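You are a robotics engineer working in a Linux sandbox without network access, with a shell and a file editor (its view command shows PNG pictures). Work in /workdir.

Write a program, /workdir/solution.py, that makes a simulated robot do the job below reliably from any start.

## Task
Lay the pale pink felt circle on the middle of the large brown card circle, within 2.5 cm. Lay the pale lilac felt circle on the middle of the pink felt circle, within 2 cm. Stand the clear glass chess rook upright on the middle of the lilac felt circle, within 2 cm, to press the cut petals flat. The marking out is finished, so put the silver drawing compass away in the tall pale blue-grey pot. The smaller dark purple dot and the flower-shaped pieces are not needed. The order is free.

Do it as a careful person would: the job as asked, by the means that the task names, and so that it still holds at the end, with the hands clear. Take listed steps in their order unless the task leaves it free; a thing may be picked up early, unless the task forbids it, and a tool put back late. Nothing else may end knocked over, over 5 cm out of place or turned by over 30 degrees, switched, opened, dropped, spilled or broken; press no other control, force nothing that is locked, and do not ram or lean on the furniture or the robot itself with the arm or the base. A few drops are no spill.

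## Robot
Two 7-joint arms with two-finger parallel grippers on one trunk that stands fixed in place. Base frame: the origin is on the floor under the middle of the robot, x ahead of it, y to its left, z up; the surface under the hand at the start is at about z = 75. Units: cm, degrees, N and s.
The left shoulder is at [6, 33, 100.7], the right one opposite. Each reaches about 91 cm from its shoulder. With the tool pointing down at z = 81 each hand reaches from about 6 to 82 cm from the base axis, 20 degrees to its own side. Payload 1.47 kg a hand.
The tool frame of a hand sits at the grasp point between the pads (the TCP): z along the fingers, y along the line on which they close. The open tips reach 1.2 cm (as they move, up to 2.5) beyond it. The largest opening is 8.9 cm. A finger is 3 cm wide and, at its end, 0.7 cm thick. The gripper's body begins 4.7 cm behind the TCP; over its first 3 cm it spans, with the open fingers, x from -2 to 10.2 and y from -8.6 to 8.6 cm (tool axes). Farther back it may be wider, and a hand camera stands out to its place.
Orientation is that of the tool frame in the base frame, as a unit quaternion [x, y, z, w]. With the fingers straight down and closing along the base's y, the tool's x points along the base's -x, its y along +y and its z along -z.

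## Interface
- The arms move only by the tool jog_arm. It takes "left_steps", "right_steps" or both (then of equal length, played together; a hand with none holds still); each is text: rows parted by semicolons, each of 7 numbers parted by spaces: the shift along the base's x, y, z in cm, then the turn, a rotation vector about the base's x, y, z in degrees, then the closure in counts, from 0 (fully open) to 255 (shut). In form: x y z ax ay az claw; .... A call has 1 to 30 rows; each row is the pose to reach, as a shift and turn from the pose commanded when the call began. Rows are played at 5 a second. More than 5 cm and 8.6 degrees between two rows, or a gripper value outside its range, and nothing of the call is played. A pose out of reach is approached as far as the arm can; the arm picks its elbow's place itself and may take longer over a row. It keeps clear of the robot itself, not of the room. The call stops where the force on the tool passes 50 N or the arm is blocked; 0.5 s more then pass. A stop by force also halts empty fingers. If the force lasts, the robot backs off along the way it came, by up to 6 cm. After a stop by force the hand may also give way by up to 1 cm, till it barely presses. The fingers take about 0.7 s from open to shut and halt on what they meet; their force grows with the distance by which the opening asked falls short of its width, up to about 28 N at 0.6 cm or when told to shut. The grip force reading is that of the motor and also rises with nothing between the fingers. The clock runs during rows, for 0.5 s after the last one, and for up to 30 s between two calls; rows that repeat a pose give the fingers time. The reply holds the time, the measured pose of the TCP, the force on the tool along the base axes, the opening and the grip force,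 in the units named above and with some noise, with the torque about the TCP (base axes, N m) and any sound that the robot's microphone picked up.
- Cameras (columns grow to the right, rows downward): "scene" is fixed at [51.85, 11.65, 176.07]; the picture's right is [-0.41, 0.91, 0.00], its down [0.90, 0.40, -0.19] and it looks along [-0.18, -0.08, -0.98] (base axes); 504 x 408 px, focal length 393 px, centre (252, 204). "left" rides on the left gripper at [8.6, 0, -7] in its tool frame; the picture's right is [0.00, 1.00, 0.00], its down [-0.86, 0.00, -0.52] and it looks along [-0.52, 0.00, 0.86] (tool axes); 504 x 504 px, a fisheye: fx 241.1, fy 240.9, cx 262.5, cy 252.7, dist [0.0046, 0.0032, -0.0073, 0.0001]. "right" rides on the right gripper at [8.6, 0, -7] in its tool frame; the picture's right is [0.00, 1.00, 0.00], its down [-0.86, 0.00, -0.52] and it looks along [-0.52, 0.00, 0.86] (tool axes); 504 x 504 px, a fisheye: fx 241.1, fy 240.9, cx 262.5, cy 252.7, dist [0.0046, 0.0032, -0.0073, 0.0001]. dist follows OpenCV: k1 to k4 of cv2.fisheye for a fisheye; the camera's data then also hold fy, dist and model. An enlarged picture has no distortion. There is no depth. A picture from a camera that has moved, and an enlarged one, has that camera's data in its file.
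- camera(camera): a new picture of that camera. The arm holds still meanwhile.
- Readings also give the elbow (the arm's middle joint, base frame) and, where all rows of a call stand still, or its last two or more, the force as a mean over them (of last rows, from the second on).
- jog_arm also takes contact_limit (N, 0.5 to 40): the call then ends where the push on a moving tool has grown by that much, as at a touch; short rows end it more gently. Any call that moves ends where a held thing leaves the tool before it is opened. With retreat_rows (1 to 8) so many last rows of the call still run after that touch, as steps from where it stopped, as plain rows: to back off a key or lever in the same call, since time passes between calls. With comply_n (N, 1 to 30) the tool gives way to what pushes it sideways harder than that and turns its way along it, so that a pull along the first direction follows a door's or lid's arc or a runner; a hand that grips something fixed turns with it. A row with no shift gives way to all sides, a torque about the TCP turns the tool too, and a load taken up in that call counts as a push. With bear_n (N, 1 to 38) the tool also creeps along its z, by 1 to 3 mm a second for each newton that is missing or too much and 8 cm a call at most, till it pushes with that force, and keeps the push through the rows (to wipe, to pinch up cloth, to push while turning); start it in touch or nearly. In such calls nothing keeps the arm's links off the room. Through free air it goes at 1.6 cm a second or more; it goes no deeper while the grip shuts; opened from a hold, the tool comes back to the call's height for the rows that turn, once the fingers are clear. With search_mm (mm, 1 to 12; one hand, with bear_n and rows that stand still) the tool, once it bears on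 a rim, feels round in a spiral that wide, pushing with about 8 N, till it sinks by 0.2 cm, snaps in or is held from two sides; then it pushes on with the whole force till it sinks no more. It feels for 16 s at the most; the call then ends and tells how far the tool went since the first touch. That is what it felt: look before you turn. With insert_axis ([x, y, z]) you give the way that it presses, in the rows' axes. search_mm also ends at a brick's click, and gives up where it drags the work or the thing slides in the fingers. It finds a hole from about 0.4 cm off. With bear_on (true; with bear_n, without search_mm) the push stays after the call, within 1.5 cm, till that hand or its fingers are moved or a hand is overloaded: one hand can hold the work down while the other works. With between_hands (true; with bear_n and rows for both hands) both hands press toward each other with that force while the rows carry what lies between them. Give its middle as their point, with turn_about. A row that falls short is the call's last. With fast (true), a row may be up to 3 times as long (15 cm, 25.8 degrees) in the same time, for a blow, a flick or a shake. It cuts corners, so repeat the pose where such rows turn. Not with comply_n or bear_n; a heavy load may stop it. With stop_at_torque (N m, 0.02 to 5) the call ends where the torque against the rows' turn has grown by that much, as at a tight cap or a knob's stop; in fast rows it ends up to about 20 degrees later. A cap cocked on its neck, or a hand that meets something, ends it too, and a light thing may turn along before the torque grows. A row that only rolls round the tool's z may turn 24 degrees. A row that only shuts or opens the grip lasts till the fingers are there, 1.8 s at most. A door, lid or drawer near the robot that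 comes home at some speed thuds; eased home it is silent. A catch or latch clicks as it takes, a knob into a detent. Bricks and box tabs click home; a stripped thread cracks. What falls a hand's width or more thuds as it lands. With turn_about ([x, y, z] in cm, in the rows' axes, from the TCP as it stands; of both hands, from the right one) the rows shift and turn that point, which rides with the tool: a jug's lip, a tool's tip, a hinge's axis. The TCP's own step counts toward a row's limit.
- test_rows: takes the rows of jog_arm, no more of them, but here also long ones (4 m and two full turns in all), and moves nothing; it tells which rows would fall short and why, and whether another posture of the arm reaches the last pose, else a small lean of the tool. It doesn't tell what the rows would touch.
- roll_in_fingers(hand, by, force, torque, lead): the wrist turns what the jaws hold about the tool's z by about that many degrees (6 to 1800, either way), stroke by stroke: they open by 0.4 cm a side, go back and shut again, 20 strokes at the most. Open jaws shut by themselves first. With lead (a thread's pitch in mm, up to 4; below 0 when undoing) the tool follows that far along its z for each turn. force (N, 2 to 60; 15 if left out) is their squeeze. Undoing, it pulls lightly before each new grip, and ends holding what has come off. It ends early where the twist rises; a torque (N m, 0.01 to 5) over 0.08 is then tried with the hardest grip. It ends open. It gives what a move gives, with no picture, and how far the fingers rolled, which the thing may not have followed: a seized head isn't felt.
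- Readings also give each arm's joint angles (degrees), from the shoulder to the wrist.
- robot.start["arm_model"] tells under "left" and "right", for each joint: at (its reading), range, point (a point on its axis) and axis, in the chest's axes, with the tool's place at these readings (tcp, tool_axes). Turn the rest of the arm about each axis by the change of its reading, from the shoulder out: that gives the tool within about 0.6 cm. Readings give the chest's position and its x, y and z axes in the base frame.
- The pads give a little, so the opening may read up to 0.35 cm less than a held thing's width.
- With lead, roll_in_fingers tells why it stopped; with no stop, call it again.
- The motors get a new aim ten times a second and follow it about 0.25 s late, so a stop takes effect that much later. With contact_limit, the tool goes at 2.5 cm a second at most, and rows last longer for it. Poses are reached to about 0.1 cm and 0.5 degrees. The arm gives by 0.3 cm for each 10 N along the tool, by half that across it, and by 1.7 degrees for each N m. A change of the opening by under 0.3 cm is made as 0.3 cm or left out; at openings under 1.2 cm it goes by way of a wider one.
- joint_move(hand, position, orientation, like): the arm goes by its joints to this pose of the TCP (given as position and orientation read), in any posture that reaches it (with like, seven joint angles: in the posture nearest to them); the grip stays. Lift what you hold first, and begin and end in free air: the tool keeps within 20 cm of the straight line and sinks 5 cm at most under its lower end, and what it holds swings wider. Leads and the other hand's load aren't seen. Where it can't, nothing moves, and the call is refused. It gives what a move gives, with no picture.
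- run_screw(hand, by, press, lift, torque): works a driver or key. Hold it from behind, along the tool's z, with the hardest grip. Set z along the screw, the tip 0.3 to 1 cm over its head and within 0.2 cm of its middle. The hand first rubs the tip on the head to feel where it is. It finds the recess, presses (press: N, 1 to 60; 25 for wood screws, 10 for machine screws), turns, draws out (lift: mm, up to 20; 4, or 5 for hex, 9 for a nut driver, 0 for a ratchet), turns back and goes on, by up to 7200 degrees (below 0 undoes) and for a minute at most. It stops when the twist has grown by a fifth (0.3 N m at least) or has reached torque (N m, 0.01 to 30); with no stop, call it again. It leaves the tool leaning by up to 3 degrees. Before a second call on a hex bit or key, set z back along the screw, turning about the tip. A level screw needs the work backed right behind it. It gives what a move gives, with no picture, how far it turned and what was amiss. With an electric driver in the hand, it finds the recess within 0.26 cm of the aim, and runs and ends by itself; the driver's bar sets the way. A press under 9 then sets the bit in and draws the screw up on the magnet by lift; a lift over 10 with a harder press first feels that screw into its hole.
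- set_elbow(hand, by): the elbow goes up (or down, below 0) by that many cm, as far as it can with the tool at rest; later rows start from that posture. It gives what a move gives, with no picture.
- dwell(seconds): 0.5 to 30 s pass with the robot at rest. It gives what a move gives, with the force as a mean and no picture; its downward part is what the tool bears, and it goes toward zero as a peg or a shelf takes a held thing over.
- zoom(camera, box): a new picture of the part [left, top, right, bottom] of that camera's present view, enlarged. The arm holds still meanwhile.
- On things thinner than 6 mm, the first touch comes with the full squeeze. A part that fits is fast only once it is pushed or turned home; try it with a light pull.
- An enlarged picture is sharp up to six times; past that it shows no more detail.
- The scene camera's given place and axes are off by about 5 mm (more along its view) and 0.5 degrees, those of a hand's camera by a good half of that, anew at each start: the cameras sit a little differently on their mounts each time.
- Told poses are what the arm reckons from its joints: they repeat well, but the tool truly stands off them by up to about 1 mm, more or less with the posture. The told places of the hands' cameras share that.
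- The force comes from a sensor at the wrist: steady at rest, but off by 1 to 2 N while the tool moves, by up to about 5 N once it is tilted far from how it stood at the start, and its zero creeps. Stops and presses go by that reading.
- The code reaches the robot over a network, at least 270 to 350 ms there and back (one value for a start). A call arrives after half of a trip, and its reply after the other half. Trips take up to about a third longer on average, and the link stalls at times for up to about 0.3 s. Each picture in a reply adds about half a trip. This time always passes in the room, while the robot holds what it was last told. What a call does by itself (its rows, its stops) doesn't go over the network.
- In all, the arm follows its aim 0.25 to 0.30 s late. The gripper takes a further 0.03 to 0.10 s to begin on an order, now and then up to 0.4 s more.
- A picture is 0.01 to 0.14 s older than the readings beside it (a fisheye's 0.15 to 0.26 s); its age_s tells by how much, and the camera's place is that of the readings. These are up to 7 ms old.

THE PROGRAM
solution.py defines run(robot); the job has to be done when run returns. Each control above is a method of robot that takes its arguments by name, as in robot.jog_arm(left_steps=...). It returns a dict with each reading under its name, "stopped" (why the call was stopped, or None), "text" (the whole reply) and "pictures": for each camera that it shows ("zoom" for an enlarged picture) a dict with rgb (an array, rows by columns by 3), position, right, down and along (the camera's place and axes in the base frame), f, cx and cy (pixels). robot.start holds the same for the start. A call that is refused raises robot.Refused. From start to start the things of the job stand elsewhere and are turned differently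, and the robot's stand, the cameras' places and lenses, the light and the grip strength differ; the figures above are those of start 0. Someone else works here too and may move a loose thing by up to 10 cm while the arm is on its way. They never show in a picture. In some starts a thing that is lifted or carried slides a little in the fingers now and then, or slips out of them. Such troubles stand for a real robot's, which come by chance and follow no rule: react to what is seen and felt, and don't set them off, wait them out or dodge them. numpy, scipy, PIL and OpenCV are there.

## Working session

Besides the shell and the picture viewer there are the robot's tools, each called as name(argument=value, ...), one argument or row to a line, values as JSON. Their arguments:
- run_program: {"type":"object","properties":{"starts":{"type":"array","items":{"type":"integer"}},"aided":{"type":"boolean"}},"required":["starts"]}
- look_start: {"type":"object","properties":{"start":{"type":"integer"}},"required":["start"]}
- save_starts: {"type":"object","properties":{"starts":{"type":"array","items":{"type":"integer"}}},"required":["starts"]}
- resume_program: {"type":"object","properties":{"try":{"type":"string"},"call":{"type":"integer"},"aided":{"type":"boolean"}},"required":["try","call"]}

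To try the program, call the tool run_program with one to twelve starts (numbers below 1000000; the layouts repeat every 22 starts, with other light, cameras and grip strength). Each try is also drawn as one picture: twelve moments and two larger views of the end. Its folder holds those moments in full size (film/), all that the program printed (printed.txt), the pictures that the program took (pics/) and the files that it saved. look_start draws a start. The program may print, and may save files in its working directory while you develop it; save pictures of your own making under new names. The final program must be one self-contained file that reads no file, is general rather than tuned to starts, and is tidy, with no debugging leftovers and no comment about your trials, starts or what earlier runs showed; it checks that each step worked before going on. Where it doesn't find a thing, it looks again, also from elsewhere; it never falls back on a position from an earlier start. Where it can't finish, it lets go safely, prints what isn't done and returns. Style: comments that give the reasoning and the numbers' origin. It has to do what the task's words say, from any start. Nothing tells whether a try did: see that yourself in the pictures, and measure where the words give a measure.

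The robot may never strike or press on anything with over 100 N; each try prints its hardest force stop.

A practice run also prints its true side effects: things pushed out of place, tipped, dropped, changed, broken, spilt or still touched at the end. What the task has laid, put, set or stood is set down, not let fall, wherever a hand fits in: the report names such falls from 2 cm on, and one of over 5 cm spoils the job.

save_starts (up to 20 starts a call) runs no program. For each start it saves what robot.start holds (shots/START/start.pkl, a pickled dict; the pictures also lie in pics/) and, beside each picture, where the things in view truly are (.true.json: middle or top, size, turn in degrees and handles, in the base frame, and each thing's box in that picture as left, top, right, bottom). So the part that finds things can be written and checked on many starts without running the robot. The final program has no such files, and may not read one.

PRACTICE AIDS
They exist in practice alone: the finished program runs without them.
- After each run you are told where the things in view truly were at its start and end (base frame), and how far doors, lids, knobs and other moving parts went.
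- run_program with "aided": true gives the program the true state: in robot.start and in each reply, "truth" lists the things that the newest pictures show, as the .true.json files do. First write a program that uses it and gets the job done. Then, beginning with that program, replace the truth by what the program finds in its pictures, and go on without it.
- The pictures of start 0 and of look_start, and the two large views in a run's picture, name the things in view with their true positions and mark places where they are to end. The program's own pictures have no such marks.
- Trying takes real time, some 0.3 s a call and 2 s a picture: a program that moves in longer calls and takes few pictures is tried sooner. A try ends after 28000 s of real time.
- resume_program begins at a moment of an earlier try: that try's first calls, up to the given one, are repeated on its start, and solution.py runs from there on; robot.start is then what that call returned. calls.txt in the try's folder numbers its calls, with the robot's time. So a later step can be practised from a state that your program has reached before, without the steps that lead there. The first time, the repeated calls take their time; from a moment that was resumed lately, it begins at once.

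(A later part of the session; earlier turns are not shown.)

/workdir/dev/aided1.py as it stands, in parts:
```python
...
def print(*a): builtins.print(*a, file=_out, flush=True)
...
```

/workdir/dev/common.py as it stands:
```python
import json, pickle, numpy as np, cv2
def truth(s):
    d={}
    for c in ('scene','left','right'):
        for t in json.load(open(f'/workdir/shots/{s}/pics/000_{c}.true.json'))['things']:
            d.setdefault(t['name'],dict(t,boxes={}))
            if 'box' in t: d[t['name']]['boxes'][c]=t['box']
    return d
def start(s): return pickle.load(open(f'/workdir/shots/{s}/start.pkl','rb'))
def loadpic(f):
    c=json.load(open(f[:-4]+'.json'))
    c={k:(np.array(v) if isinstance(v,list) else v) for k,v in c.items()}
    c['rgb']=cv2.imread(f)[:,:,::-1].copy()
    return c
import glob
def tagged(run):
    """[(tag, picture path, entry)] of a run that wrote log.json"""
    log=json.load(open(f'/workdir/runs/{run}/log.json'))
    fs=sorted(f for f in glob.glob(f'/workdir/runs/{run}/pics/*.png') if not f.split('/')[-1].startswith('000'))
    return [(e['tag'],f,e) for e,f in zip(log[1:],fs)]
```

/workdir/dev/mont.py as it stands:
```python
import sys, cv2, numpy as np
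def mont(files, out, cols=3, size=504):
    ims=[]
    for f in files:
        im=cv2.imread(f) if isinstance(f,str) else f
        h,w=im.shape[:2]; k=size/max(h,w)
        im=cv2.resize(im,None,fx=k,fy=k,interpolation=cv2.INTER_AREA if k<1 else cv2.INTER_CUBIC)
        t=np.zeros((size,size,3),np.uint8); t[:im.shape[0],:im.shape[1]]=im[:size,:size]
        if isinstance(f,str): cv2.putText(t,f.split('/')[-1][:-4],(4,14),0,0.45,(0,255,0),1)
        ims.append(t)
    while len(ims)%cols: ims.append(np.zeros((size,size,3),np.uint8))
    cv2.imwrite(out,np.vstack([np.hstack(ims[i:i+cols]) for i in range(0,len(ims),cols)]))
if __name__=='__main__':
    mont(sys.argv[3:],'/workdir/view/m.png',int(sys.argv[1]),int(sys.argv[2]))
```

View /workdir/view/m.png

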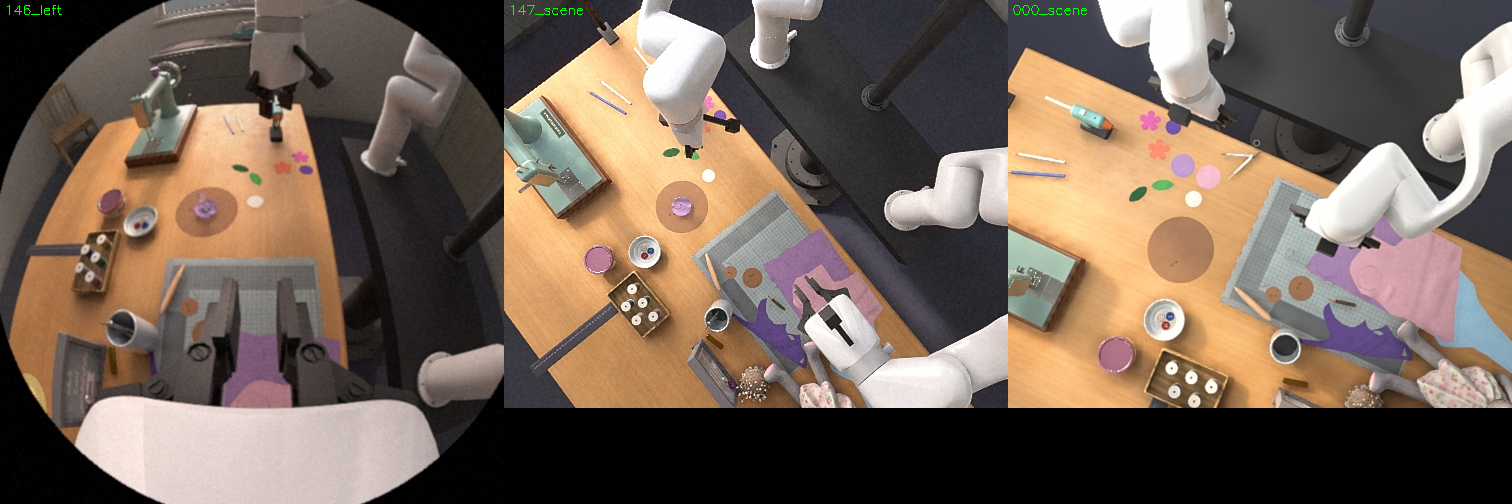

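```bash
cd /workdir; cat > dev/vision.py <<'E'
import math

import cv2
import numpy as np
from scipy.signal import fftconvolve
from scipy.spatial.transform import Rotation

# Sizes in cm, measured on the things of the job.
TABLE = 75.0
CARD_RADIUS = 8.0
FELT_RADIUS = 3.0
POT_RIM, POT_FLOOR = 84.3, 75.6     # heights of the rim and of the inner floor
POT_OUTER, POT_INNER = 3.4, 2.85    # radii
ROOK_TOP, ROOK_FOOT = 80.0, 75.6    # heights of the rings of its crown and foot
LEG, HANDLE = 8.9, 2.0              # of the compass, from its pivot


# ---------------------------------------------------------------- geometry

def unit(angle):
    return np.array([math.cos(math.radians(angle)), math.sin(math.radians(angle))])


def bearing(vector):
    return math.degrees(math.atan2(vector[1], vector[0]))


def apart(a, b):
    """Distance between two places on the table."""
    return math.hypot(a[0] - b[0], a[1] - b[1])


def project(camera, points):
    """Pixels (column, row) of points of the base frame."""
    rays = np.asarray(points, float) - camera['position']
    x, y, z = rays @ camera['right'], rays @ camera['down'], rays @ camera['along']
    if camera.get('model') == 'fisheye':
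        off_axis = np.hypot(x, y) + 1e-9
        angle = np.arctan2(off_axis, z)
        scale = angle * np.polyval([*camera['dist'][::-1], 1], angle ** 2) / off_axis
    else:
        scale = 1 / np.maximum(z, 1e-3)
    return np.stack([camera['cx'] + camera['f'] * x * scale,
                     camera['cy'] + camera.get('fy', camera['f']) * y * scale], -1)


# ------------------------------------------------------------------ vision

def blur(image, sigma):
    return cv2.GaussianBlur(image, (0, 0), sigma)


def tones(rgb):
    """Brightness, red against green and blue against green, as logarithms:
    exposure and colour cast then only add a constant to each."""
    red, green, blue = np.moveaxis(np.log(rgb.astype(np.float32) + 10), -1, 0)
    return np.stack([green, red - green, blue - green], -1)


def wood_tone(picture):
    """Tones of the orange table top, the reference for all other colours."""
    pixels = tones(picture['rgb'][::3, ::3]).reshape(-1, 3)
    bright, red, blue = pixels.T
    wood = pixels[(bright > 4.2) & (red > 0.12) & (blue < -0.26)]
    return np.median(wood, 0) if len(wood) > 200 else np.array([5.15, 0.26, -0.35])


class Plan:
    """A picture redrawn to scale on a level plane. Whatever lies at that
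    height has its true shape and size there, from any point of view."""

    def __init__(self, picture, centre, reach, height, per_cm):
        half = int(reach * per_cm)
        steps = np.arange(-half, half + 1) / per_cm
        self.per_cm = per_cm
        self.xy = np.stack(np.meshgrid(centre[0] + steps, centre[1] + steps), -1)
        pixels = project(picture, np.dstack([self.xy, np.full(self.xy.shape[:2], height)]))
        pixels = pixels.astype(np.float32)
        rgb = cv2.remap(picture['rgb'].astype(np.float32), pixels, None, cv2.INTER_CUBIC,
                        borderMode=cv2.BORDER_REPLICATE)
        self.tones = tones(rgb.clip(0, 255))
        rows, columns = picture['rgb'].shape[:2]
        self.seen = ((pixels > 1) & (pixels < [columns - 2, rows - 2])).all(-1)

    def offsets(self, reach):
        half = int(reach * self.per_cm) + 2
        y, x = np.mgrid[-half:half + 1, -half:half + 1] / self.per_cm
        return x, y

    def around(self, values, inner, outer, turns=0):
        """Mean of the values over a ring about every point."""
        x, y = self.offsets(outer)
        radius = np.hypot(x, y)
        weight = (np.clip((radius - inner) * self.per_cm + 0.5, 0, 1)
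                  * np.clip((outer - radius) * self.per_cm + 0.5, 0, 1))
        kernel = weight / weight.sum() * np.exp(-1j * turns * np.arctan2(y, x))
        return fftconvolve(values * self.seen, kernel, 'same').real

    def roundness(self, inner, outer):
        """How well edges run round every point at that radius: 1 for a whole
        circle, about 0 for lines and grids. Only the direction of an edge
        counts, so the faint rings of glass count as much as strong ones."""
        smooth = blur(self.tones, 0.6)
        detail = (smooth - blur(smooth, 1.4)) * np.float32([1, 1.5, 1.5])
        slope = cv2.Sobel(detail, -1, 1, 0) + 1j * cv2.Sobel(detail, -1, 0, 1)
        doubled = (slope ** 2).sum(-1)
        energy = blur((abs(slope) ** 2).sum(-1), 1)
        noise = 2 * np.median(energy[self.seen]) + 1e-6 if self.seen.any() else 1
        direction = (blur(doubled.real, 1) + 1j * blur(doubled.imag, 1)) / (energy + noise)
        return self.around(direction, inner, outer, turns=2)

    def peak(self, score, least):
        """Place of the best score, between the pixels; None if it is too low."""
        best = np.unravel_index(np.argmax(score), score.shape)
        LAST[0] = score[best]
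        if score[best] < least:
            return None
        near = np.linalg.norm(self.xy - self.xy[best], axis=-1) < 0.8
        weight = np.maximum(score - 0.85 * score[best], 0) * near
        return (self.xy * weight[..., None]).sum((0, 1)) / weight.sum()

LAST = [0]

def see_card(picture, near, reach):
    """Middle of the brown disc of 16 cm; no other has that size."""
    plan = Plan(picture, near, reach + CARD_RADIUS + 1, TABLE, 4)
    _, red, blue = np.moveaxis(blur(plan.tones, 1) - wood_tone(picture), -1, 0)
    brown = (abs(red) < 0.2) & (abs(blue - 0.12) < 0.15)
    score = plan.roundness(CARD_RADIUS - 0.25, CARD_RADIUS + 0.25)
    return plan.peak(score * (plan.around(brown, 4, 7.5) > 0.5), 0.35)


def see_felt(picture, near, reach, colour):
    """Middle of the pink or lilac disc of 6 cm.

    Against the wood, (red, blue) is about (0, 0.47) for pink and (-0.06, 0.64)
    for lilac; white has (-0.24, 0.33), purple (0, 1.0), the flowers more red.
    The felt sheets have the same colours, but go on beyond the disc's rim."""
    plan = Plan(picture, near, reach + 5, TABLE + 0.3, 5)
    bright, red, blue = np.moveaxis(blur(plan.tones, 1) - wood_tone(picture), -1, 0)
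    pastel = (red + blue > 0.2) & (red < 0.13) & (blue > 0.28) & (blue < 0.82) & (bright > -0.9)
    felt = pastel & ((blue - 0.4 * red > 0.56) == (colour == 'lilac'))
    score = plan.around(felt, -1, FELT_RADIUS) - 1.5 * plan.around(felt, FELT_RADIUS + 0.4, 4.6)
    return plan.peak(score, 0.5)


def see_pot(picture, near, reach):
    """Middle of the pot's mouth: a pale grey ring round a darker inside."""
    plan = Plan(picture, near, reach + POT_OUTER + 1, POT_RIM, 7)
    bright, red, blue = np.moveaxis(plan.tones - wood_tone(picture), -1, 0)
    grey = (abs(red + 0.3) < 0.15) & (abs(blue - 0.4) < 0.2)
    rim = (POT_INNER + 0.1, POT_OUTER - 0.1)
    hollow = plan.around(bright, *rim) - plan.around(bright, -1, POT_INNER - 0.3)
    score = plan.roundness(POT_INNER - 0.1, POT_OUTER + 0.1) * plan.around(grey, *rim)
    return plan.peak(score * np.clip(hollow / 0.3, 0, 1), 0.3)


def see_rook(picture, near, reach):
    """Axis of the upright rook, in an enlarged picture. Of the glass only thin
    rings show: those of the crown, and 4.4 cm under them that of the foot.
    A standing rook scores about 2, all else under 1."""
    crown = Plan(picture, near, reach + 2, ROOK_TOP, 22)
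    foot = Plan(picture, near, reach + 2, ROOK_FOOT, 22)
    return crown.peak(2 * crown.roundness(0.68, 1.1) + foot.roundness(1.38, 1.54), 1.25)


def see_compass(picture, near, reach):
    """The lying compass as (x, y of its pivot, bearing of its head, spread of
    its legs): two thin bars from one point, with the handle opposite."""
    plan = Plan(picture, near, reach + LEG, TABLE + 0.5, 6)
    coarse = np.clip((plan.tones - [3, -1, -1]) * 80, 0, 255).astype(np.uint8)
    ground = cv2.medianBlur(coarse, 15) / np.float32(80) + np.float32([3, -1, -1])
    thin = np.linalg.norm((plan.tones - ground) * np.float32([0.6, 1, 1]), axis=-1)
    _, red, blue = np.moveaxis(plan.tones - wood_tone(picture), -1, 0)
    thin = np.minimum(thin / 0.18, 1) * plan.seen * (abs(red + blue - 0.1) < 0.3)
    thin = thin.astype(np.float32)
    x, y = plan.offsets(LEG + 1)

    def along(angle, start, end, aside):
        ahead = x * unit(angle)[0] + y * unit(angle)[1]
        across = y * unit(angle)[0] - x * unit(angle)[1]
        weight = (ahead > start) * (ahead < end) * np.exp(-((across - aside) / 0.13) ** 2)
        return weight / weight.sum()

    def respond(kernel):
        return cv2.filter2D(thin, -1, kernel.astype(np.float32), borderType=cv2.BORDER_CONSTANT)

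    # A leg is told from its outer side alone, since the other may lie close by.
    angles = range(0, 360, 3)
    legs = {side: [respond(along(a, 0, LEG - 0.5, 0) - along(a, 1, LEG, 0.85 * side))
                   for a in angles] for side in (-1, 1)}
    handles = [respond(along(a, 0, HANDLE, 0) - along(a, HANDLE + 0.3, HANDLE + 1.5, 0))
               for a in angles]
    best, count = (-9,), len(angles)
    for first in range(count):
        for steps in range(3, 20):
            one, other = legs[-1][first], legs[1][(first + steps) % count]
            handle = handles[(first + steps // 2 + count // 2) % count]
            score = 0.5 * np.minimum(one, other) + 0.15 * (one + other) + 0.2 * handle
            _, top, _, (column, row) = cv2.minMaxLoc(score)
            if top > best[0]:
                best = top, *plan.xy[row, column], 3 * first + 1.5 * steps + 180, 3 * steps
    LAST[0] = best[0]
    return np.array(best[1:]) if best[0] > 0.5 else None
E
cat > dev/t5.py <<'E'
import sys,time; sys.path.insert(0,'dev')
from common import *; import vision as V
RUNS=['010_start3','010_start8','010_start20']+[f'011_start{s}' for s in (1,7,9,14,17)]
data=[]
for s in range(22):
    T=truth(s); st=start(s)
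    for c in ('scene','left','right'): data.append((f's{s}','st_'+c,st['pictures'][c],T,{k for k,v in T.items() if c in v['boxes']}))
for run in RUNS:
    for t,f,e in tagged(run):
        if t in('survey','scene','park','felt_hover','felt_over','felt_patted','pot_full','pot','pot_after','side','compass_tile_full','compass_hover_full','compass_hover','compass_tile','rook_set_full'): data.append((run,t,loadpic(f),e['truth'],set(e['truth'])))
what=sys.argv[1]
name={'card':'large card circle','pink':'pink felt circle','lilac':'lilac felt circle','pot':'pencil pot','compass':'drawing compass'}[what]
fn={'card':V.see_card,'pot':V.see_pot,'compass':V.see_compass}.get(what) or (lambda p,n,r:V.see_felt(p,n,r,what))
res={}
for run,t,pic,T,vis in data:
    if what=='compass' and t not in('st_scene','st_right','survey','scene','compass_tile_full','compass_hover_full','compass_hover','compass_tile','felt_patted'): continue
    if what in('card','pink','lilac') and t in('pot','pot_after','side','compass_hover','compass_tile'): continue
    if what=='pot' and t in('compass_hover','compass_tile'): continue
    t0=time.time(); r=fn(pic,(50,0),32 if what!='compass' else 22); sc=V.LAST[0]
    c=np.array(T[name]['centre'][:2]) if name in vis else None
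    if what=='compass' and c is not None:
        c=c+3.5*V.unit(T[name]['yaw'])
        if T[name]['centre'][2]>77: c=None
    k='none' if r is None and c is None else 'miss' if r is None else 'FALSE' if c is None or V.apart(r,c)>2 else 'ok'
    res.setdefault(t,{}).setdefault(k,[]).append((round(float(sc),2),run[-7:],) + ((round(V.apart(r,c),1),) if k=='ok' else (np.round(r).tolist(),) if k=='FALSE' else ()))
    if what=='compass' and k=='ok' and t=='compass_hover': print(np.round(r[:2]-c,2),round((r[2]-T[name]['yaw'])%360,1),r[3])
print('time',round(time.time()-t0,2))
for t,d in res.items():
    o=d.get('ok',[]); n=d.get('none',[])
    print(t,'ok',len(o),sorted(x[0] for x in o)[:4],'err',max([x[2] for x in o]+[0]),'| none',max([x[0] for x in n]+[0]),'| miss',[x[0] for x in d.get('miss',[])][:12],'| FALSE',d.get('FALSE',[])[:6])
E
for w in card pink lilac pot; do echo == $w; python3 dev/t5.py $w; done
```

```text
== card
time 0.09
st_scene ok 21 [0.37, 0.58, 0.58, 0.63] err 1.4 | none 0 | miss [0.33] | FALSE []
st_left ok 17 [0.39, 0.39, 0.43, 0.46] err 0.9 | none 0 | miss [0.32, 0.23, 0.33, 0.31, 0.29] | FALSE []
st_right ok 22 [0.42, 0.44, 0.46, 0.49] err 0.9 | none 0 | miss [] | FALSE []
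park ok 0 [] err 0 | none 0 | miss [0.24, 0.21, 0.18, 0.21, 0.17, 0.27, 0.27, 0.25] | FALSE []
survey ok 16 [0.48, 0.51, 0.52, 0.52] err 0.7 | none 0 | miss [] | FALSE []
scene ok 9 [0.38, 0.57, 0.58, 0.69] err 1.3 | none 0 | miss [] | FALSE []
compass_tile_full ok 8 [0.5, 0.62, 0.62, 0.65] err 0.6 | none 0 | miss [] | FALSE []
pot_full ok 7 [0.39, 0.43, 0.47, 0.48] err 0.9 | none 0 | miss [0.23] | FALSE []
compass_hover_full ok 8 [0.39, 0.42, 0.44, 0.48] err 0.5 | none 0 | miss [] | FALSE []
felt_hover ok 16 [0.37, 0.47, 0.48, 0.51] err 0.8 | none 0 | miss [] | FALSE []
felt_over ok 11 [0.44, 0.45, 0.51, 0.54] err 0.9 | none 0 | miss [] | FALSE [(0.42, 'start20', [78.0, -15.0]), (0.44, '_start1', [78.0, -10.0]), (0.45, '_start1', [79.0, -10.0]), (0.36, '_start7', [74.0, -19.0]), (0.38, '_start7', [74.0, -19.0])]
felt_patted ok 16 [0.39, 0.42, 0.42, 0.43] err 0.9 | none 0 | miss [] | FALSE []
rook_set_full ok 8 [0.38, 0.42, 0.52, 0.53] err 0.9 | none 0 | miss [] | FALSE []
== pink
time 0.1
st_scene ok 22 [0.83, 0.87, 0.9, 0.9] err 1.5 | none 0 | miss [] | FALSE []
st_left ok 20 [0.88, 0.88, 0.88, 0.88] err 1.1 | none 0 | miss [] | FALSE [(0.53, 's4', [20.0, -34.0]), (0.6, 's16', [21.0, -34.0])]
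st_right ok 22 [0.83, 0.84, 0.84, 0.87] err 0.6 | none 0 | miss [] | FALSE []
park ok 0 [] err 0 | none 0 | miss [0.47, 0.29, 0.35, 0.32, 0.45, 0.49] | FALSE [(0.51, 'start20', [33.0, 35.0]), (0.52, 'start17', [81.0, -11.0])]
survey ok 16 [0.88, 0.89, 0.89, 0.89] err 0.6 | none 0 | miss [] | FALSE []
scene ok 7 [0.9, 0.92, 0.92, 0.93] err 1.2 | none 0 | miss [0.46, 0.42] | FALSE []
compass_tile_full ok 8 [0.88, 0.89, 0.91, 0.91] err 0.7 | none 0 | miss [] | FALSE []
pot_full ok 8 [0.85, 0.86, 0.87, 0.89] err 1.2 | none 0 | miss [] | FALSE []
compass_hover_full ok 8 [0.88, 0.89, 0.89, 0.92] err 0.6 | none 0 | miss [] | FALSE []
felt_hover ok 16 [0.82, 0.86, 0.87, 0.88] err 0.8 | none 0 | miss [] | FALSE []
felt_over ok 9 [0.58, 0.58, 0.61, 0.65] err 0.7 | none 0 | miss [0.42, 0.07, 0.2, 0.16, 0.18, 0.21, 0.18] | FALSE []
felt_patted ok 9 [0.85, 0.86, 0.88, 0.9] err 0.6 | none 0 | miss [0.13, 0.11, 0.16, 0.14, 0.17, 0.2, 0.33] | FALSE []
rook_set_full ok 1 [0.95] err 0.6 | none 0 | miss [0.16, 0.13, 0.16, 0.35, 0.25, 0.16] | FALSE [(0.69, 'start17', [84.0, -8.0])]
== lilac
time 0.13
st_scene ok 22 [0.55, 0.68, 0.71, 0.76] err 1.5 | none 0 | miss [] | FALSE []
st_left ok 22 [0.63, 0.72, 0.74, 0.74] err 1.0 | none 0 | miss [] | FALSE []
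st_right ok 22 [0.71, 0.73, 0.74, 0.76] err 0.6 | none 0 | miss [] | FALSE []
park ok 0 [] err 0 | none 0 | miss [0.46, 0.37] | FALSE [(0.63, '_start3', [21.0, 35.0]), (0.52, '_start8', [39.0, 34.0]), (0.53, 'start20', [34.0, 29.0]), (0.57, '_start1', [22.0, 35.0]), (0.58, '_start7', [20.0, 12.0]), (0.63, '_start9', [22.0, 35.0])]
survey ok 16 [0.79, 0.8, 0.8, 0.8] err 0.7 | none 0 | miss [] | FALSE []
scene ok 8 [0.71, 0.78, 0.8, 0.8] err 1.2 | none 0 | miss [] | FALSE [(0.64, '_start7', [22.0, -34.0])]
compass_tile_full ok 8 [0.8, 0.81, 0.81, 0.82] err 0.7 | none 0 | miss [] | FALSE []
pot_full ok 6 [0.62, 0.72, 0.75, 0.75] err 1.1 | none 0 | miss [0.38] | FALSE [(0.58, '_start7', [29.0, 24.0])]
compass_hover_full ok 7 [0.57, 0.62, 0.78, 0.79] err 1.0 | none 0 | miss [] | FALSE [(0.56, '_start8', [39.0, 34.0])]
felt_hover ok 16 [0.8, 0.81, 0.81, 0.81] err 0.6 | none 0 | miss [] | FALSE []
felt_over ok 7 [0.77, 0.81, 0.81, 0.84] err 1.3 | none 0 | miss [0.05, 0.11, 0.11, 0.12, 0.14, 0.14, 0.14, 0.09] | FALSE [(0.6, '_start3', [25.0, -7.0])]
felt_patted ok 16 [0.58, 0.78, 0.79, 0.79] err 0.8 | none 0 | miss [] | FALSE []
rook_set_full ok 8 [0.69, 0.73, 0.77, 0.77] err 0.7 | none 0 | miss [] | FALSE []
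== pot
time 0.2
st_scene ok 22 [0.71, 0.73, 0.77, 0.82] err 1.4 | none 0 | miss [] | FALSE []
st_left ok 19 [0.33, 0.33, 0.34, 0.36] err 0.9 | none 0 | miss [0.18, 0.28, 0.23] | FALSE []
st_right ok 7 [0.31, 0.45, 0.48, 0.53] err 0.9 | none 0 | miss [0.25, 0.27, 0.2, 0.21, 0.25, 0.22, 0.21, 0.28, 0.27, 0.29] | FALSE [(0.33, 's8', [24.0, -10.0]), (0.35, 's9', [65.0, -4.0]), (0.32, 's13', [49.0, 7.0]), (0.34, 's20', [66.0, -15.0]), (0.36, 's21', [63.0, -20.0])]
park ok 5 [0.32, 0.33, 0.46, 0.53] err 0.5 | none 0 | miss [0.22, 0.3, 0.27] | FALSE []
survey ok 1 [0.51] err 1.2 | none 0 | miss [0.27, 0.25, 0.22, 0.23, 0.21] | FALSE [(0.38, '_start3', [65.0, -5.0]), (0.38, '_start8', [24.0, -8.0]), (0.35, '_start8', [69.0, -8.0]), (0.43, 'start20', [66.0, -13.0]), (0.37, '_start1', [67.0, -9.0]), (0.45, '_start1', [66.0, -9.0])]
scene ok 9 [0.69, 0.76, 0.83, 0.83] err 1.2 | none 0 | miss [] | FALSE []
compass_tile_full ok 0 [] err 0 | none 0 | miss [0.23, 0.25] | FALSE [(0.32, '_start3', [67.0, -0.0]), (0.55, 'start20', [65.0, -15.0]), (0.49, '_start1', [66.0, -7.0]), (0.55, '_start9', [65.0, -2.0]), (0.35, 'start14', [77.0, -1.0]), (0.41, 'start17', [61.0, -1.0])]
pot_full ok 8 [0.82, 0.85, 0.85, 0.87] err 0.8 | none 0 | miss [] | FALSE []
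pot ok 8 [0.75, 0.75, 0.76, 0.77] err 0.7 | none 0 | miss [] | FALSE []
compass_hover_full ok 0 [] err 0 | none 0 | miss [0.2, 0.21, 0.18, 0.16, 0.15, 0.23] | FALSE [(0.5, 'start20', [62.0, -12.0]), (0.65, 'start17', [63.0, 0.0])]
side ok 4 [0.32, 0.35, 0.37, 0.43] err 0.4 | none 0 | miss [0.06, 0.06, 0.01, 0.0, 0.01, 0.0, 0.22] | FALSE []
pot_after ok 8 [0.68, 0.69, 0.72, 0.73] err 0.7 | none 0 | miss [] | FALSE []
felt_hover ok 0 [] err 0 | none 0 | miss [0.18, 0.21, 0.25, 0.21, 0.25, 0.18, 0.21, 0.19, 0.15, 0.22, 0.25, 0.28] | FALSE [(0.32, '_start9', [27.0, -1.0])]
felt_over ok 0 [] err 0 | none 0 | miss [0.16, 0.2, 0.23, 0.15, 0.27, 0.28, 0.22, 0.23, 0.06, 0.11, 0.24, 0.26] | FALSE []
felt_patted ok 0 [] err 0 | none 0 | miss [0.26, 0.18, 0.22, 0.16, 0.26, 0.11, 0.13, 0.12, 0.1, 0.1, 0.16, 0.17] | FALSE []
rook_set_full ok 0 [] err 0 | none 0 | miss [0.18, 0.23, 0.11, 0.15, 0.14, 0.16, 0.11, 0.16] | FALSE []
```

```bash
cd /workdir; python3 - <<'E'
import re
s=open('dev/vision.py').read()
s=s.replace("""        self.seen = ((pixels > 1) & (pixels < [columns - 2, rows - 2])).all(-1)
""","""        self.seen = ((pixels > 1) & (pixels < [columns - 2, rows - 2])).all(-1)
        rays = np.dstack([self.xy, np.full(self.xy.shape[:2], height)]) - picture['position']
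        rays /= np.linalg.norm(rays, axis=-1, keepdims=True)
        self.seen &= rays[..., 2] < -0.4        # flatter views are too smeared
        if picture.get('model') == 'fisheye':
            # The lens ends 60 degrees off its axis, the gripper's body begins 34 under it.
            ahead = rays @ picture['along']
            self.seen &= (ahead > 0.5) & (rays @ picture['down'] < 0.68 * ahead)
""")
s=s.replace("""    def roundness(self, inner, outer):""","""    def roundness(self, inner, outer, width=1.4):""").replace("blur(smooth, 1.4)","blur(smooth, width)")
s=s.replace("plan.roundness(CARD_RADIUS - 0.25, CARD_RADIUS + 0.25)","plan.roundness(CARD_RADIUS - 0.2, CARD_RADIUS + 0.2, 4)")
s=s.replace("""    hollow = plan.around(bright, *rim) - plan.around(bright, -1, POT_INNER - 0.3)
    score = plan.roundness(POT_INNER - 0.1, POT_OUTER + 0.1) * plan.around(grey, *rim)
    return plan.peak(score * np.clip(hollow / 0.3, 0, 1), 0.3)""","""    floor = plan.around(grey & (bright < -0.55), -1, POT_INNER - 0.2)
    score = plan.roundness(POT_INNER - 0.1, POT_OUTER + 0.1) * plan.around(grey & (bright > -0.5), *rim)
    return plan.peak(score * np.clip(floor / 0.3, 0, 1), 0.45)""")
s=s.replace("1.5 * plan.around(felt, FELT_RADIUS + 0.4, 4.6)","2 * plan.around(felt, FELT_RADIUS + 0.4, 4.2)")
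open('dev/vision.py','w').write(s)
E
for w in card pink lilac pot; do echo == $w; python3 dev/t5.py $w | grep -v 'ok 0.*FALSE \[\]'| cut -c1-220; done
python3 - <<'E'
import sys; sys.path.insert(0,'/workdir/dev')
from common import *; import vision as V
from mont import mont
ims=[]
for s in (0,3,7,13,17,20):
    pic=start(s)['pictures']['scene']; c=np.array(truth(s)['large card circle']['centre'])
    P=V.Plan(pic,c[:2]+[27,0],2,78,4); print(s,np.median((P.tones-V.wood_tone(pic)).reshape(-1,3),0).round(2))
for run,tag in (('011_start17','rook_set_full'),('010_start3','felt_patted'),('011_start7','pot_full'),('010_start8','compass_hover_full')):
  for t,f,e in tagged(run):
    if t==tag: last=f
  pic=loadpic(last); P=V.Plan(pic,(55,0),35,75.3,6); b,r,bl=np.moveaxis(V.blur(P.tones,1)-V.wood_tone(pic),-1,0)
  pastel=(r+bl>0.2)&(r<0.13)&(bl>.28)&(bl<.82)&(b>-.9)&P.seen; li=bl-0.4*r>.56
  ims+=[last,np.dstack([pastel&li,0*li,pastel&~li]).astype(np.uint8)*255]
mont(ims,'/workdir/view/m.png',4,400)
E
```

```text
== card
time 0.1
st_scene ok 21 [0.44, 0.58, 0.64, 0.66] err 1.4 | none 0 | miss [] | FALSE [(0.38, 's11', [32.0, -21.0])]
st_left ok 21 [0.43, 0.44, 0.45, 0.46] err 0.8 | none 0 | miss [0.33] | FALSE []
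st_right ok 22 [0.58, 0.58, 0.6, 0.62] err 0.8 | none 0 | miss [] | FALSE []
survey ok 16 [0.65, 0.67, 0.68, 0.69] err 0.7 | none 0 | miss [] | FALSE []
scene ok 9 [0.44, 0.64, 0.64, 0.74] err 1.3 | none 0 | miss [] | FALSE []
compass_tile_full ok 8 [0.65, 0.72, 0.77, 0.77] err 0.6 | none 0 | miss [] | FALSE []
pot_full ok 6 [0.36, 0.44, 0.44, 0.47] err 0.7 | none 0 | miss [0.27, 0.35] | FALSE []
compass_hover_full ok 8 [0.5, 0.5, 0.54, 0.59] err 0.5 | none 0 | miss [] | FALSE []
felt_hover ok 16 [0.5, 0.52, 0.55, 0.61] err 0.8 | none 0 | miss [] | FALSE []
felt_over ok 16 [0.42, 0.44, 0.45, 0.46] err 0.8 | none 0 | miss [] | FALSE []
felt_patted ok 16 [0.41, 0.42, 0.47, 0.62] err 0.8 | none 0 | miss [] | FALSE []
rook_set_full ok 8 [0.42, 0.65, 0.68, 0.69] err 0.9 | none 0 | miss [] | FALSE []
== pink
time 0.13
st_scene ok 22 [0.86, 0.9, 0.92, 0.93] err 1.6 | none 0 | miss [] | FALSE []
st_left ok 20 [0.87, 0.89, 0.9, 0.9] err 1.1 | none 0 | miss [0.47, 0.35] | FALSE []
st_right ok 22 [0.85, 0.87, 0.88, 0.88] err 0.6 | none 0 | miss [] | FALSE []
survey ok 16 [0.89, 0.89, 0.9, 0.91] err 0.7 | none 0 | miss [] | FALSE []
scene ok 7 [0.93, 0.93, 0.93, 0.94] err 1.3 | none 0 | miss [0.41, 0.42] | FALSE []
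compass_tile_full ok 8 [0.88, 0.9, 0.92, 0.92] err 0.8 | none 0 | miss [] | FALSE []
pot_full ok 8 [0.79, 0.88, 0.89, 0.91] err 1.3 | none 0 | miss [] | FALSE []
compass_hover_full ok 8 [0.9, 0.9, 0.91, 0.92] err 0.7 | none 0 | miss [] | FALSE []
felt_hover ok 16 [0.81, 0.86, 0.86, 0.88] err 0.8 | none 0 | miss [] | FALSE []
felt_over ok 8 [0.58, 0.58, 0.61, 0.65] err 0.6 | none 0 | miss [0.39, 0.31, 0.07, 0.2, 0.16, 0.18, 0.21, 0.14] | FALSE []
felt_patted ok 9 [0.85, 0.86, 0.88, 0.9] err 0.6 | none 0 | miss [0.15, 0.11, 0.16, 0.14, 0.16, 0.19, 0.32] | FALSE []
rook_set_full ok 1 [0.96] err 0.6 | none 0 | miss [0.16, 0.13, 0.13, 0.35, 0.25, 0.16] | FALSE [(0.54, 'start17', [84.0, -8.0])]
== lilac
time 0.11
st_scene ok 22 [0.55, 0.68, 0.71, 0.76] err 1.5 | none 0 | miss [] | FALSE []
st_left ok 22 [0.63, 0.72, 0.74, 0.74] err 1.1 | none 0 | miss [] | FALSE []
st_right ok 22 [0.71, 0.73, 0.74, 0.76] err 0.6 | none 0 | miss [] | FALSE []
survey ok 16 [0.79, 0.8, 0.8, 0.8] err 0.6 | none 0 | miss [] | FALSE []
scene ok 8 [0.71, 0.78, 0.8, 0.8] err 1.2 | none 0 | miss [] | FALSE [(0.61, '_start7', [22.0, -34.0])]
compass_tile_full ok 8 [0.8, 0.81, 0.81, 0.82] err 0.8 | none 0 | miss [] | FALSE []
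pot_full ok 6 [0.62, 0.72, 0.75, 0.75] err 1.1 | none 0 | miss [0.41, 0.37] | FALSE []
compass_hover_full ok 7 [0.57, 0.62, 0.78, 0.79] err 0.8 | none 0 | miss [0.38] | FALSE []
felt_hover ok 16 [0.8, 0.81, 0.81, 0.81] err 0.6 | none 0 | miss [] | FALSE []
felt_over ok 1 [0.86] err 0.6 | none 0 | miss [0.02, 0.44, 0.45, 0.08, 0.11, 0.46, 0.12, 0.48, 0.14, 0.49, 0.14, 0.43] | FALSE []
felt_patted ok 16 [0.58, 0.78, 0.79, 0.79] err 0.9 | none 0 | miss [] | FALSE []
rook_set_full ok 8 [0.69, 0.73, 0.77, 0.77] err 0.7 | none 0 | miss [] | FALSE []
== pot
time 0.24
st_scene ok 22 [0.71, 0.72, 0.77, 0.82] err 1.3 | none 0 | miss [] | FALSE []
st_left ok 1 [0.67] err 0.6 | none 0 | miss [0.09, 0.42, 0.12, 0.04, 0.04, 0.07, 0.19, 0.03, 0.02, 0.45, 0.4, 0.08] | FALSE []
scene ok 9 [0.68, 0.74, 0.83, 0.83] err 1.2 | none 0 | miss [] | FALSE []
pot_full ok 8 [0.83, 0.85, 0.86, 0.87] err 0.8 | none 0 | miss [] | FALSE []
pot ok 8 [0.75, 0.75, 0.76, 0.77] err 0.7 | none 0 | miss [] | FALSE []
pot_after ok 8 [0.68, 0.69, 0.72, 0.73] err 0.7 | none 0 | miss [] | FALSE []
0 [-0.25  0.1   0.52]
3 [ 0.28 -0.23  0.34]
7 [ 0.33 -0.28  0.38]
13 [-0.17  0.02 -0.01]
17 [-0.34  0.05  0.42]
20 [-0.22  0.06  0.48]
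```

View /workdir/view/m.png

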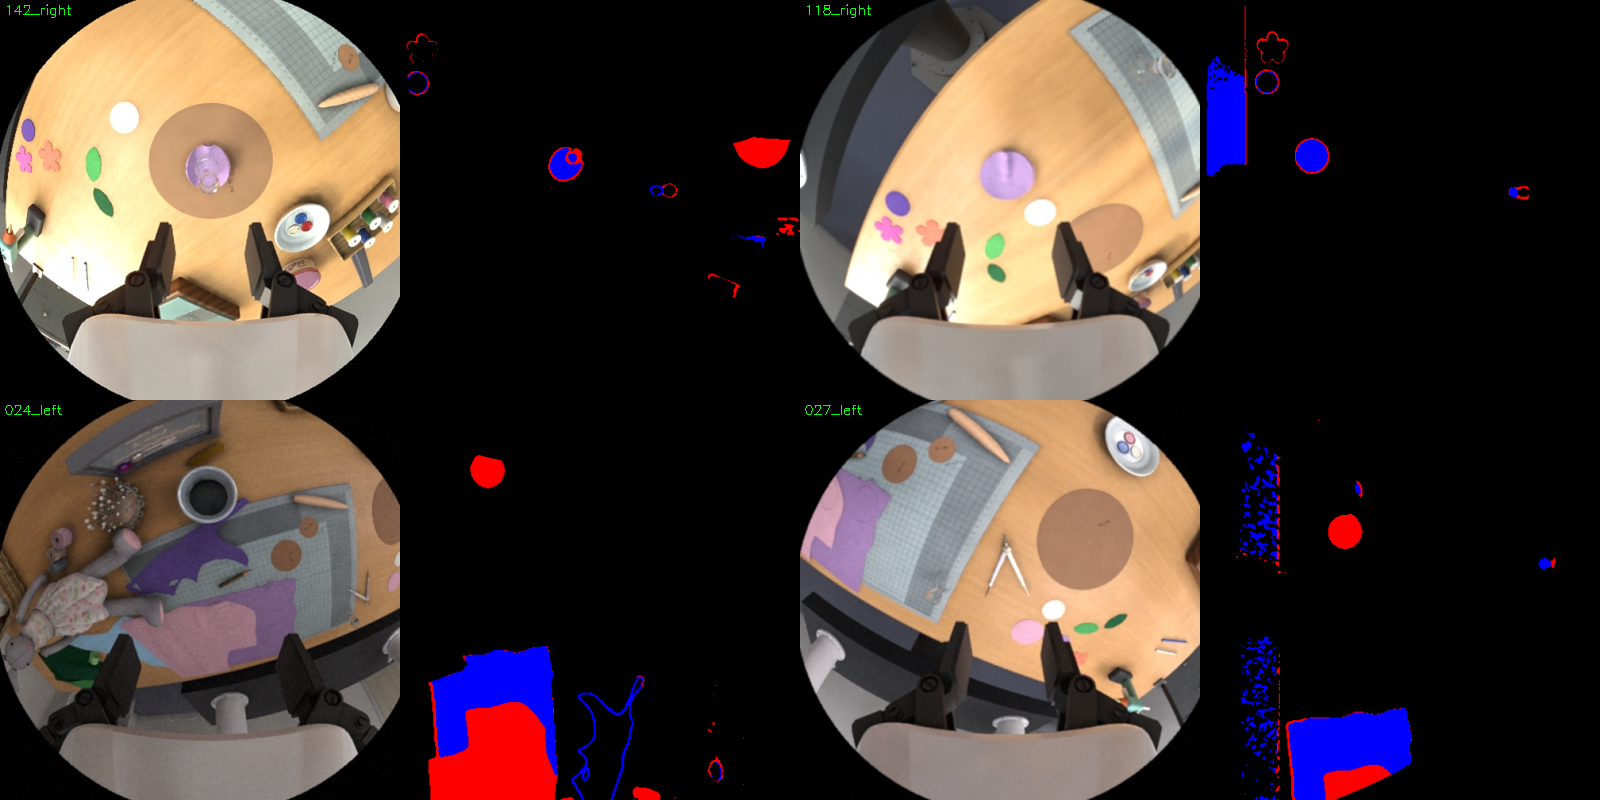

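```bash
cd /workdir; python3 - <<'E'
s=open('dev/vision.py').read()
s=s.replace("""    plan = Plan(picture, near, reach + CARD_RADIUS + 1, TABLE, 4)
    _, red, blue = np.moveaxis(blur(plan.tones, 1) - wood_tone(picture), -1, 0)
    brown = (abs(red) < 0.2) & (abs(blue - 0.12) < 0.15)
    score = plan.roundness(CARD_RADIUS - 0.2, CARD_RADIUS + 0.2, 4)
    return plan.peak(score * (plan.around(brown, 4, 7.5) > 0.5), 0.35)""","""    plan = Plan(picture, near, reach + CARD_RADIUS + 1, TABLE, 3)
    _, red, blue = np.moveaxis(blur(plan.tones, 1) - wood_tone(picture), -1, 0)
    brown = (abs(red) < 0.2) & (abs(blue - 0.12) < 0.15)
    score = plan.roundness(CARD_RADIUS - 0.2, CARD_RADIUS + 0.2, 6)
    return plan.peak(score * (plan.around(brown, 4, 7.5) > 0.5), 0.45)""")
s=s.replace("(bright > -0.9)","(bright > -0.65)")
open('dev/vision.py','w').write(s)
E
for w in card compass; do echo == $w; python3 dev/t5.py $w | grep -v 'ok 0.*FALSE \[\]'| cut -c1-320; done
```

```text
== card
time 0.05
st_scene ok 21 [0.46, 0.53, 0.6, 0.6] err 1.4 | none 0 | miss [0.41] | FALSE []
st_left ok 18 [0.5, 0.51, 0.57, 0.57] err 0.7 | none 0 | miss [0.41, 0.44, 0.44, 0.43] | FALSE []
st_right ok 22 [0.6, 0.6, 0.6, 0.61] err 0.8 | none 0 | miss [] | FALSE []
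survey ok 16 [0.65, 0.66, 0.68, 0.68] err 0.7 | none 0 | miss [] | FALSE []
scene ok 9 [0.47, 0.62, 0.64, 0.7] err 1.3 | none 0 | miss [] | FALSE []
compass_tile_full ok 8 [0.63, 0.67, 0.69, 0.69] err 0.6 | none 0 | miss [] | FALSE []
pot_full ok 2 [0.46, 0.48] err 0.4 | none 0 | miss [0.43, 0.44, 0.45, 0.29, 0.35, 0.35] | FALSE []
compass_hover_full ok 8 [0.47, 0.49, 0.52, 0.58] err 0.5 | none 0 | miss [] | FALSE []
felt_hover ok 16 [0.46, 0.47, 0.51, 0.51] err 0.8 | none 0 | miss [] | FALSE []
felt_over ok 3 [0.46, 0.48, 0.53] err 0.5 | none 0 | miss [0.36, 0.39, 0.41, 0.32, 0.33, 0.33, 0.33, 0.37, 0.37, 0.38, 0.38, 0.39] | FALSE []
felt_patted ok 13 [0.55, 0.56, 0.57, 0.57] err 0.5 | none 0 | miss [0.41, 0.36, 0.35] | FALSE []
rook_set_full ok 7 [0.57, 0.57, 0.59, 0.63] err 0.5 | none 0 | miss [0.33] | FALSE []
== compass
[-0.03 -0.19] 30.0 48.0
[0.44 0.48] 31.0 48.0
[-0.42  0.2 ] 30.0 48.0
[0.11 0.47] 31.5 45.0
[-0.64 -0.08] 31.5 45.0
[ 0.2  -0.12] 31.0 48.0
[0.25 1.13] 31.0 42.0
[0.21 0.14] 31.0 48.0
time 4.55
st_scene ok 22 [0.61, 0.62, 0.63, 0.64] err 1.7 | none 0 | miss [] | FALSE []
st_right ok 19 [0.54, 0.6, 0.6, 0.62] err 0.8 | none 0 | miss [] | FALSE [(0.66, 's0', [72.0, 9.0, 212.0, 9.0]), (0.57, 's7', [50.0, 18.0, 280.0, 9.0]), (0.6, 's19', [59.0, 18.0, 436.0, 9.0])]
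survey ok 7 [0.63, 0.76, 0.77, 0.78] err 0.7 | none 0.49 | miss [] | FALSE [(0.6, '_start3', [80.0, 14.0, 452.0, 9.0]), (0.57, '_start8', [79.0, -19.0, 352.0, 9.0]), (0.56, '_start1', [79.0, -22.0, 350.0, 9.0]), (0.55, '_start7', [40.0, -11.0, 363.0, 12.0]), (0.62, '_start9', [80.0, 4.0, 268.0, 9.0]), (0.61, 'start17',
scene ok 7 [0.63, 0.7, 0.75, 0.75] err 1.2 | none 0 | miss [] | FALSE [(0.51, '_start1', [35.0, -28.0, 292.0, 15.0]), (0.57, '_start7', [24.0, 10.0, 264.0, 12.0])]
compass_tile_full ok 7 [0.68, 0.73, 0.76, 0.79] err 0.6 | none 0 | miss [] | FALSE [(0.59, '_start7', [40.0, -11.0, 364.0, 9.0])]
compass_tile ok 8 [0.65, 0.72, 0.76, 0.79] err 1.0 | none 0 | miss [] | FALSE []
compass_hover_full ok 7 [0.65, 0.71, 0.78, 0.79] err 0.6 | none 0 | miss [] | FALSE [(0.57, '_start7', [40.0, -11.0, 362.0, 9.0])]
compass_hover ok 8 [0.64, 0.69, 0.79, 0.82] err 1.2 | none 0 | miss [] | FALSE []
felt_patted ok 0 [] err 0 | none 0.5 | miss [0.45] | FALSE [(0.5, '_start3', [34.0, -30.0, 566.0, 57.0]), (0.57, '_start8', [59.0, -18.0, 530.0, 9.0]), (0.57, 'start20', [30.0, 7.0, 452.0, 9.0]), (0.57, 'start20', [79.0, -19.0, 338.0, 9.0]), (0.5, '_start1', [62.0, 5.0, 252.0, 24.0]), (0.52, '_start1', [62.0, 5.0, 249.
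```

```bash
cd /workdir; cat > dev/t1.py <<'E'
import sys; sys.path.insert(0,'dev')
from common import *; from mont import mont
import vision as V
fs=[]
def thin(pic,c,res=8):
    plan=V.Plan(pic,c,10,75.5,res)
    coarse = np.clip((plan.tones - [3, -1, -1]) * 80, 0, 255).astype(np.uint8)
    ground = cv2.medianBlur(coarse, int(res*1.25)*2+1) / np.float32(80) + np.float32([3, -1, -1])
    w=V.wood_tone(pic); G=w+[0,-0.28,0.37]
    ch=lambda t: np.hypot(t[...,1]-G[1],t[...,2]-G[2])
    a=np.clip((ch(ground)-ch(plan.tones))/np.maximum(ch(ground),.25)/0.6,0,1)
    b=np.clip(abs(plan.tones[...,0]-ground[...,0])/0.25,0,1)*(ch(ground)<0.15)
    return (np.dstack([b,a,a])*255*plan.seen[...,None]).astype(np.uint8)
for run in ['010_start3','010_start8','010_start20']+[f'011_start{s}' for s in (1,7,9,14,17)]:
    T=tagged(run)
    d={}
    for t,f,e in T: d.setdefault(t,(f,e))
    c=d['compass_hover'][1]['truth']['drawing compass']['centre']
    for t in ('scene','survey','compass_hover'):
        f,e=d[t]; fs.append(thin(loadpic(f),c))
mont(fs,'view/m.png',6,240)
E
python3 dev/t1.py
```

```text
(no output)
```

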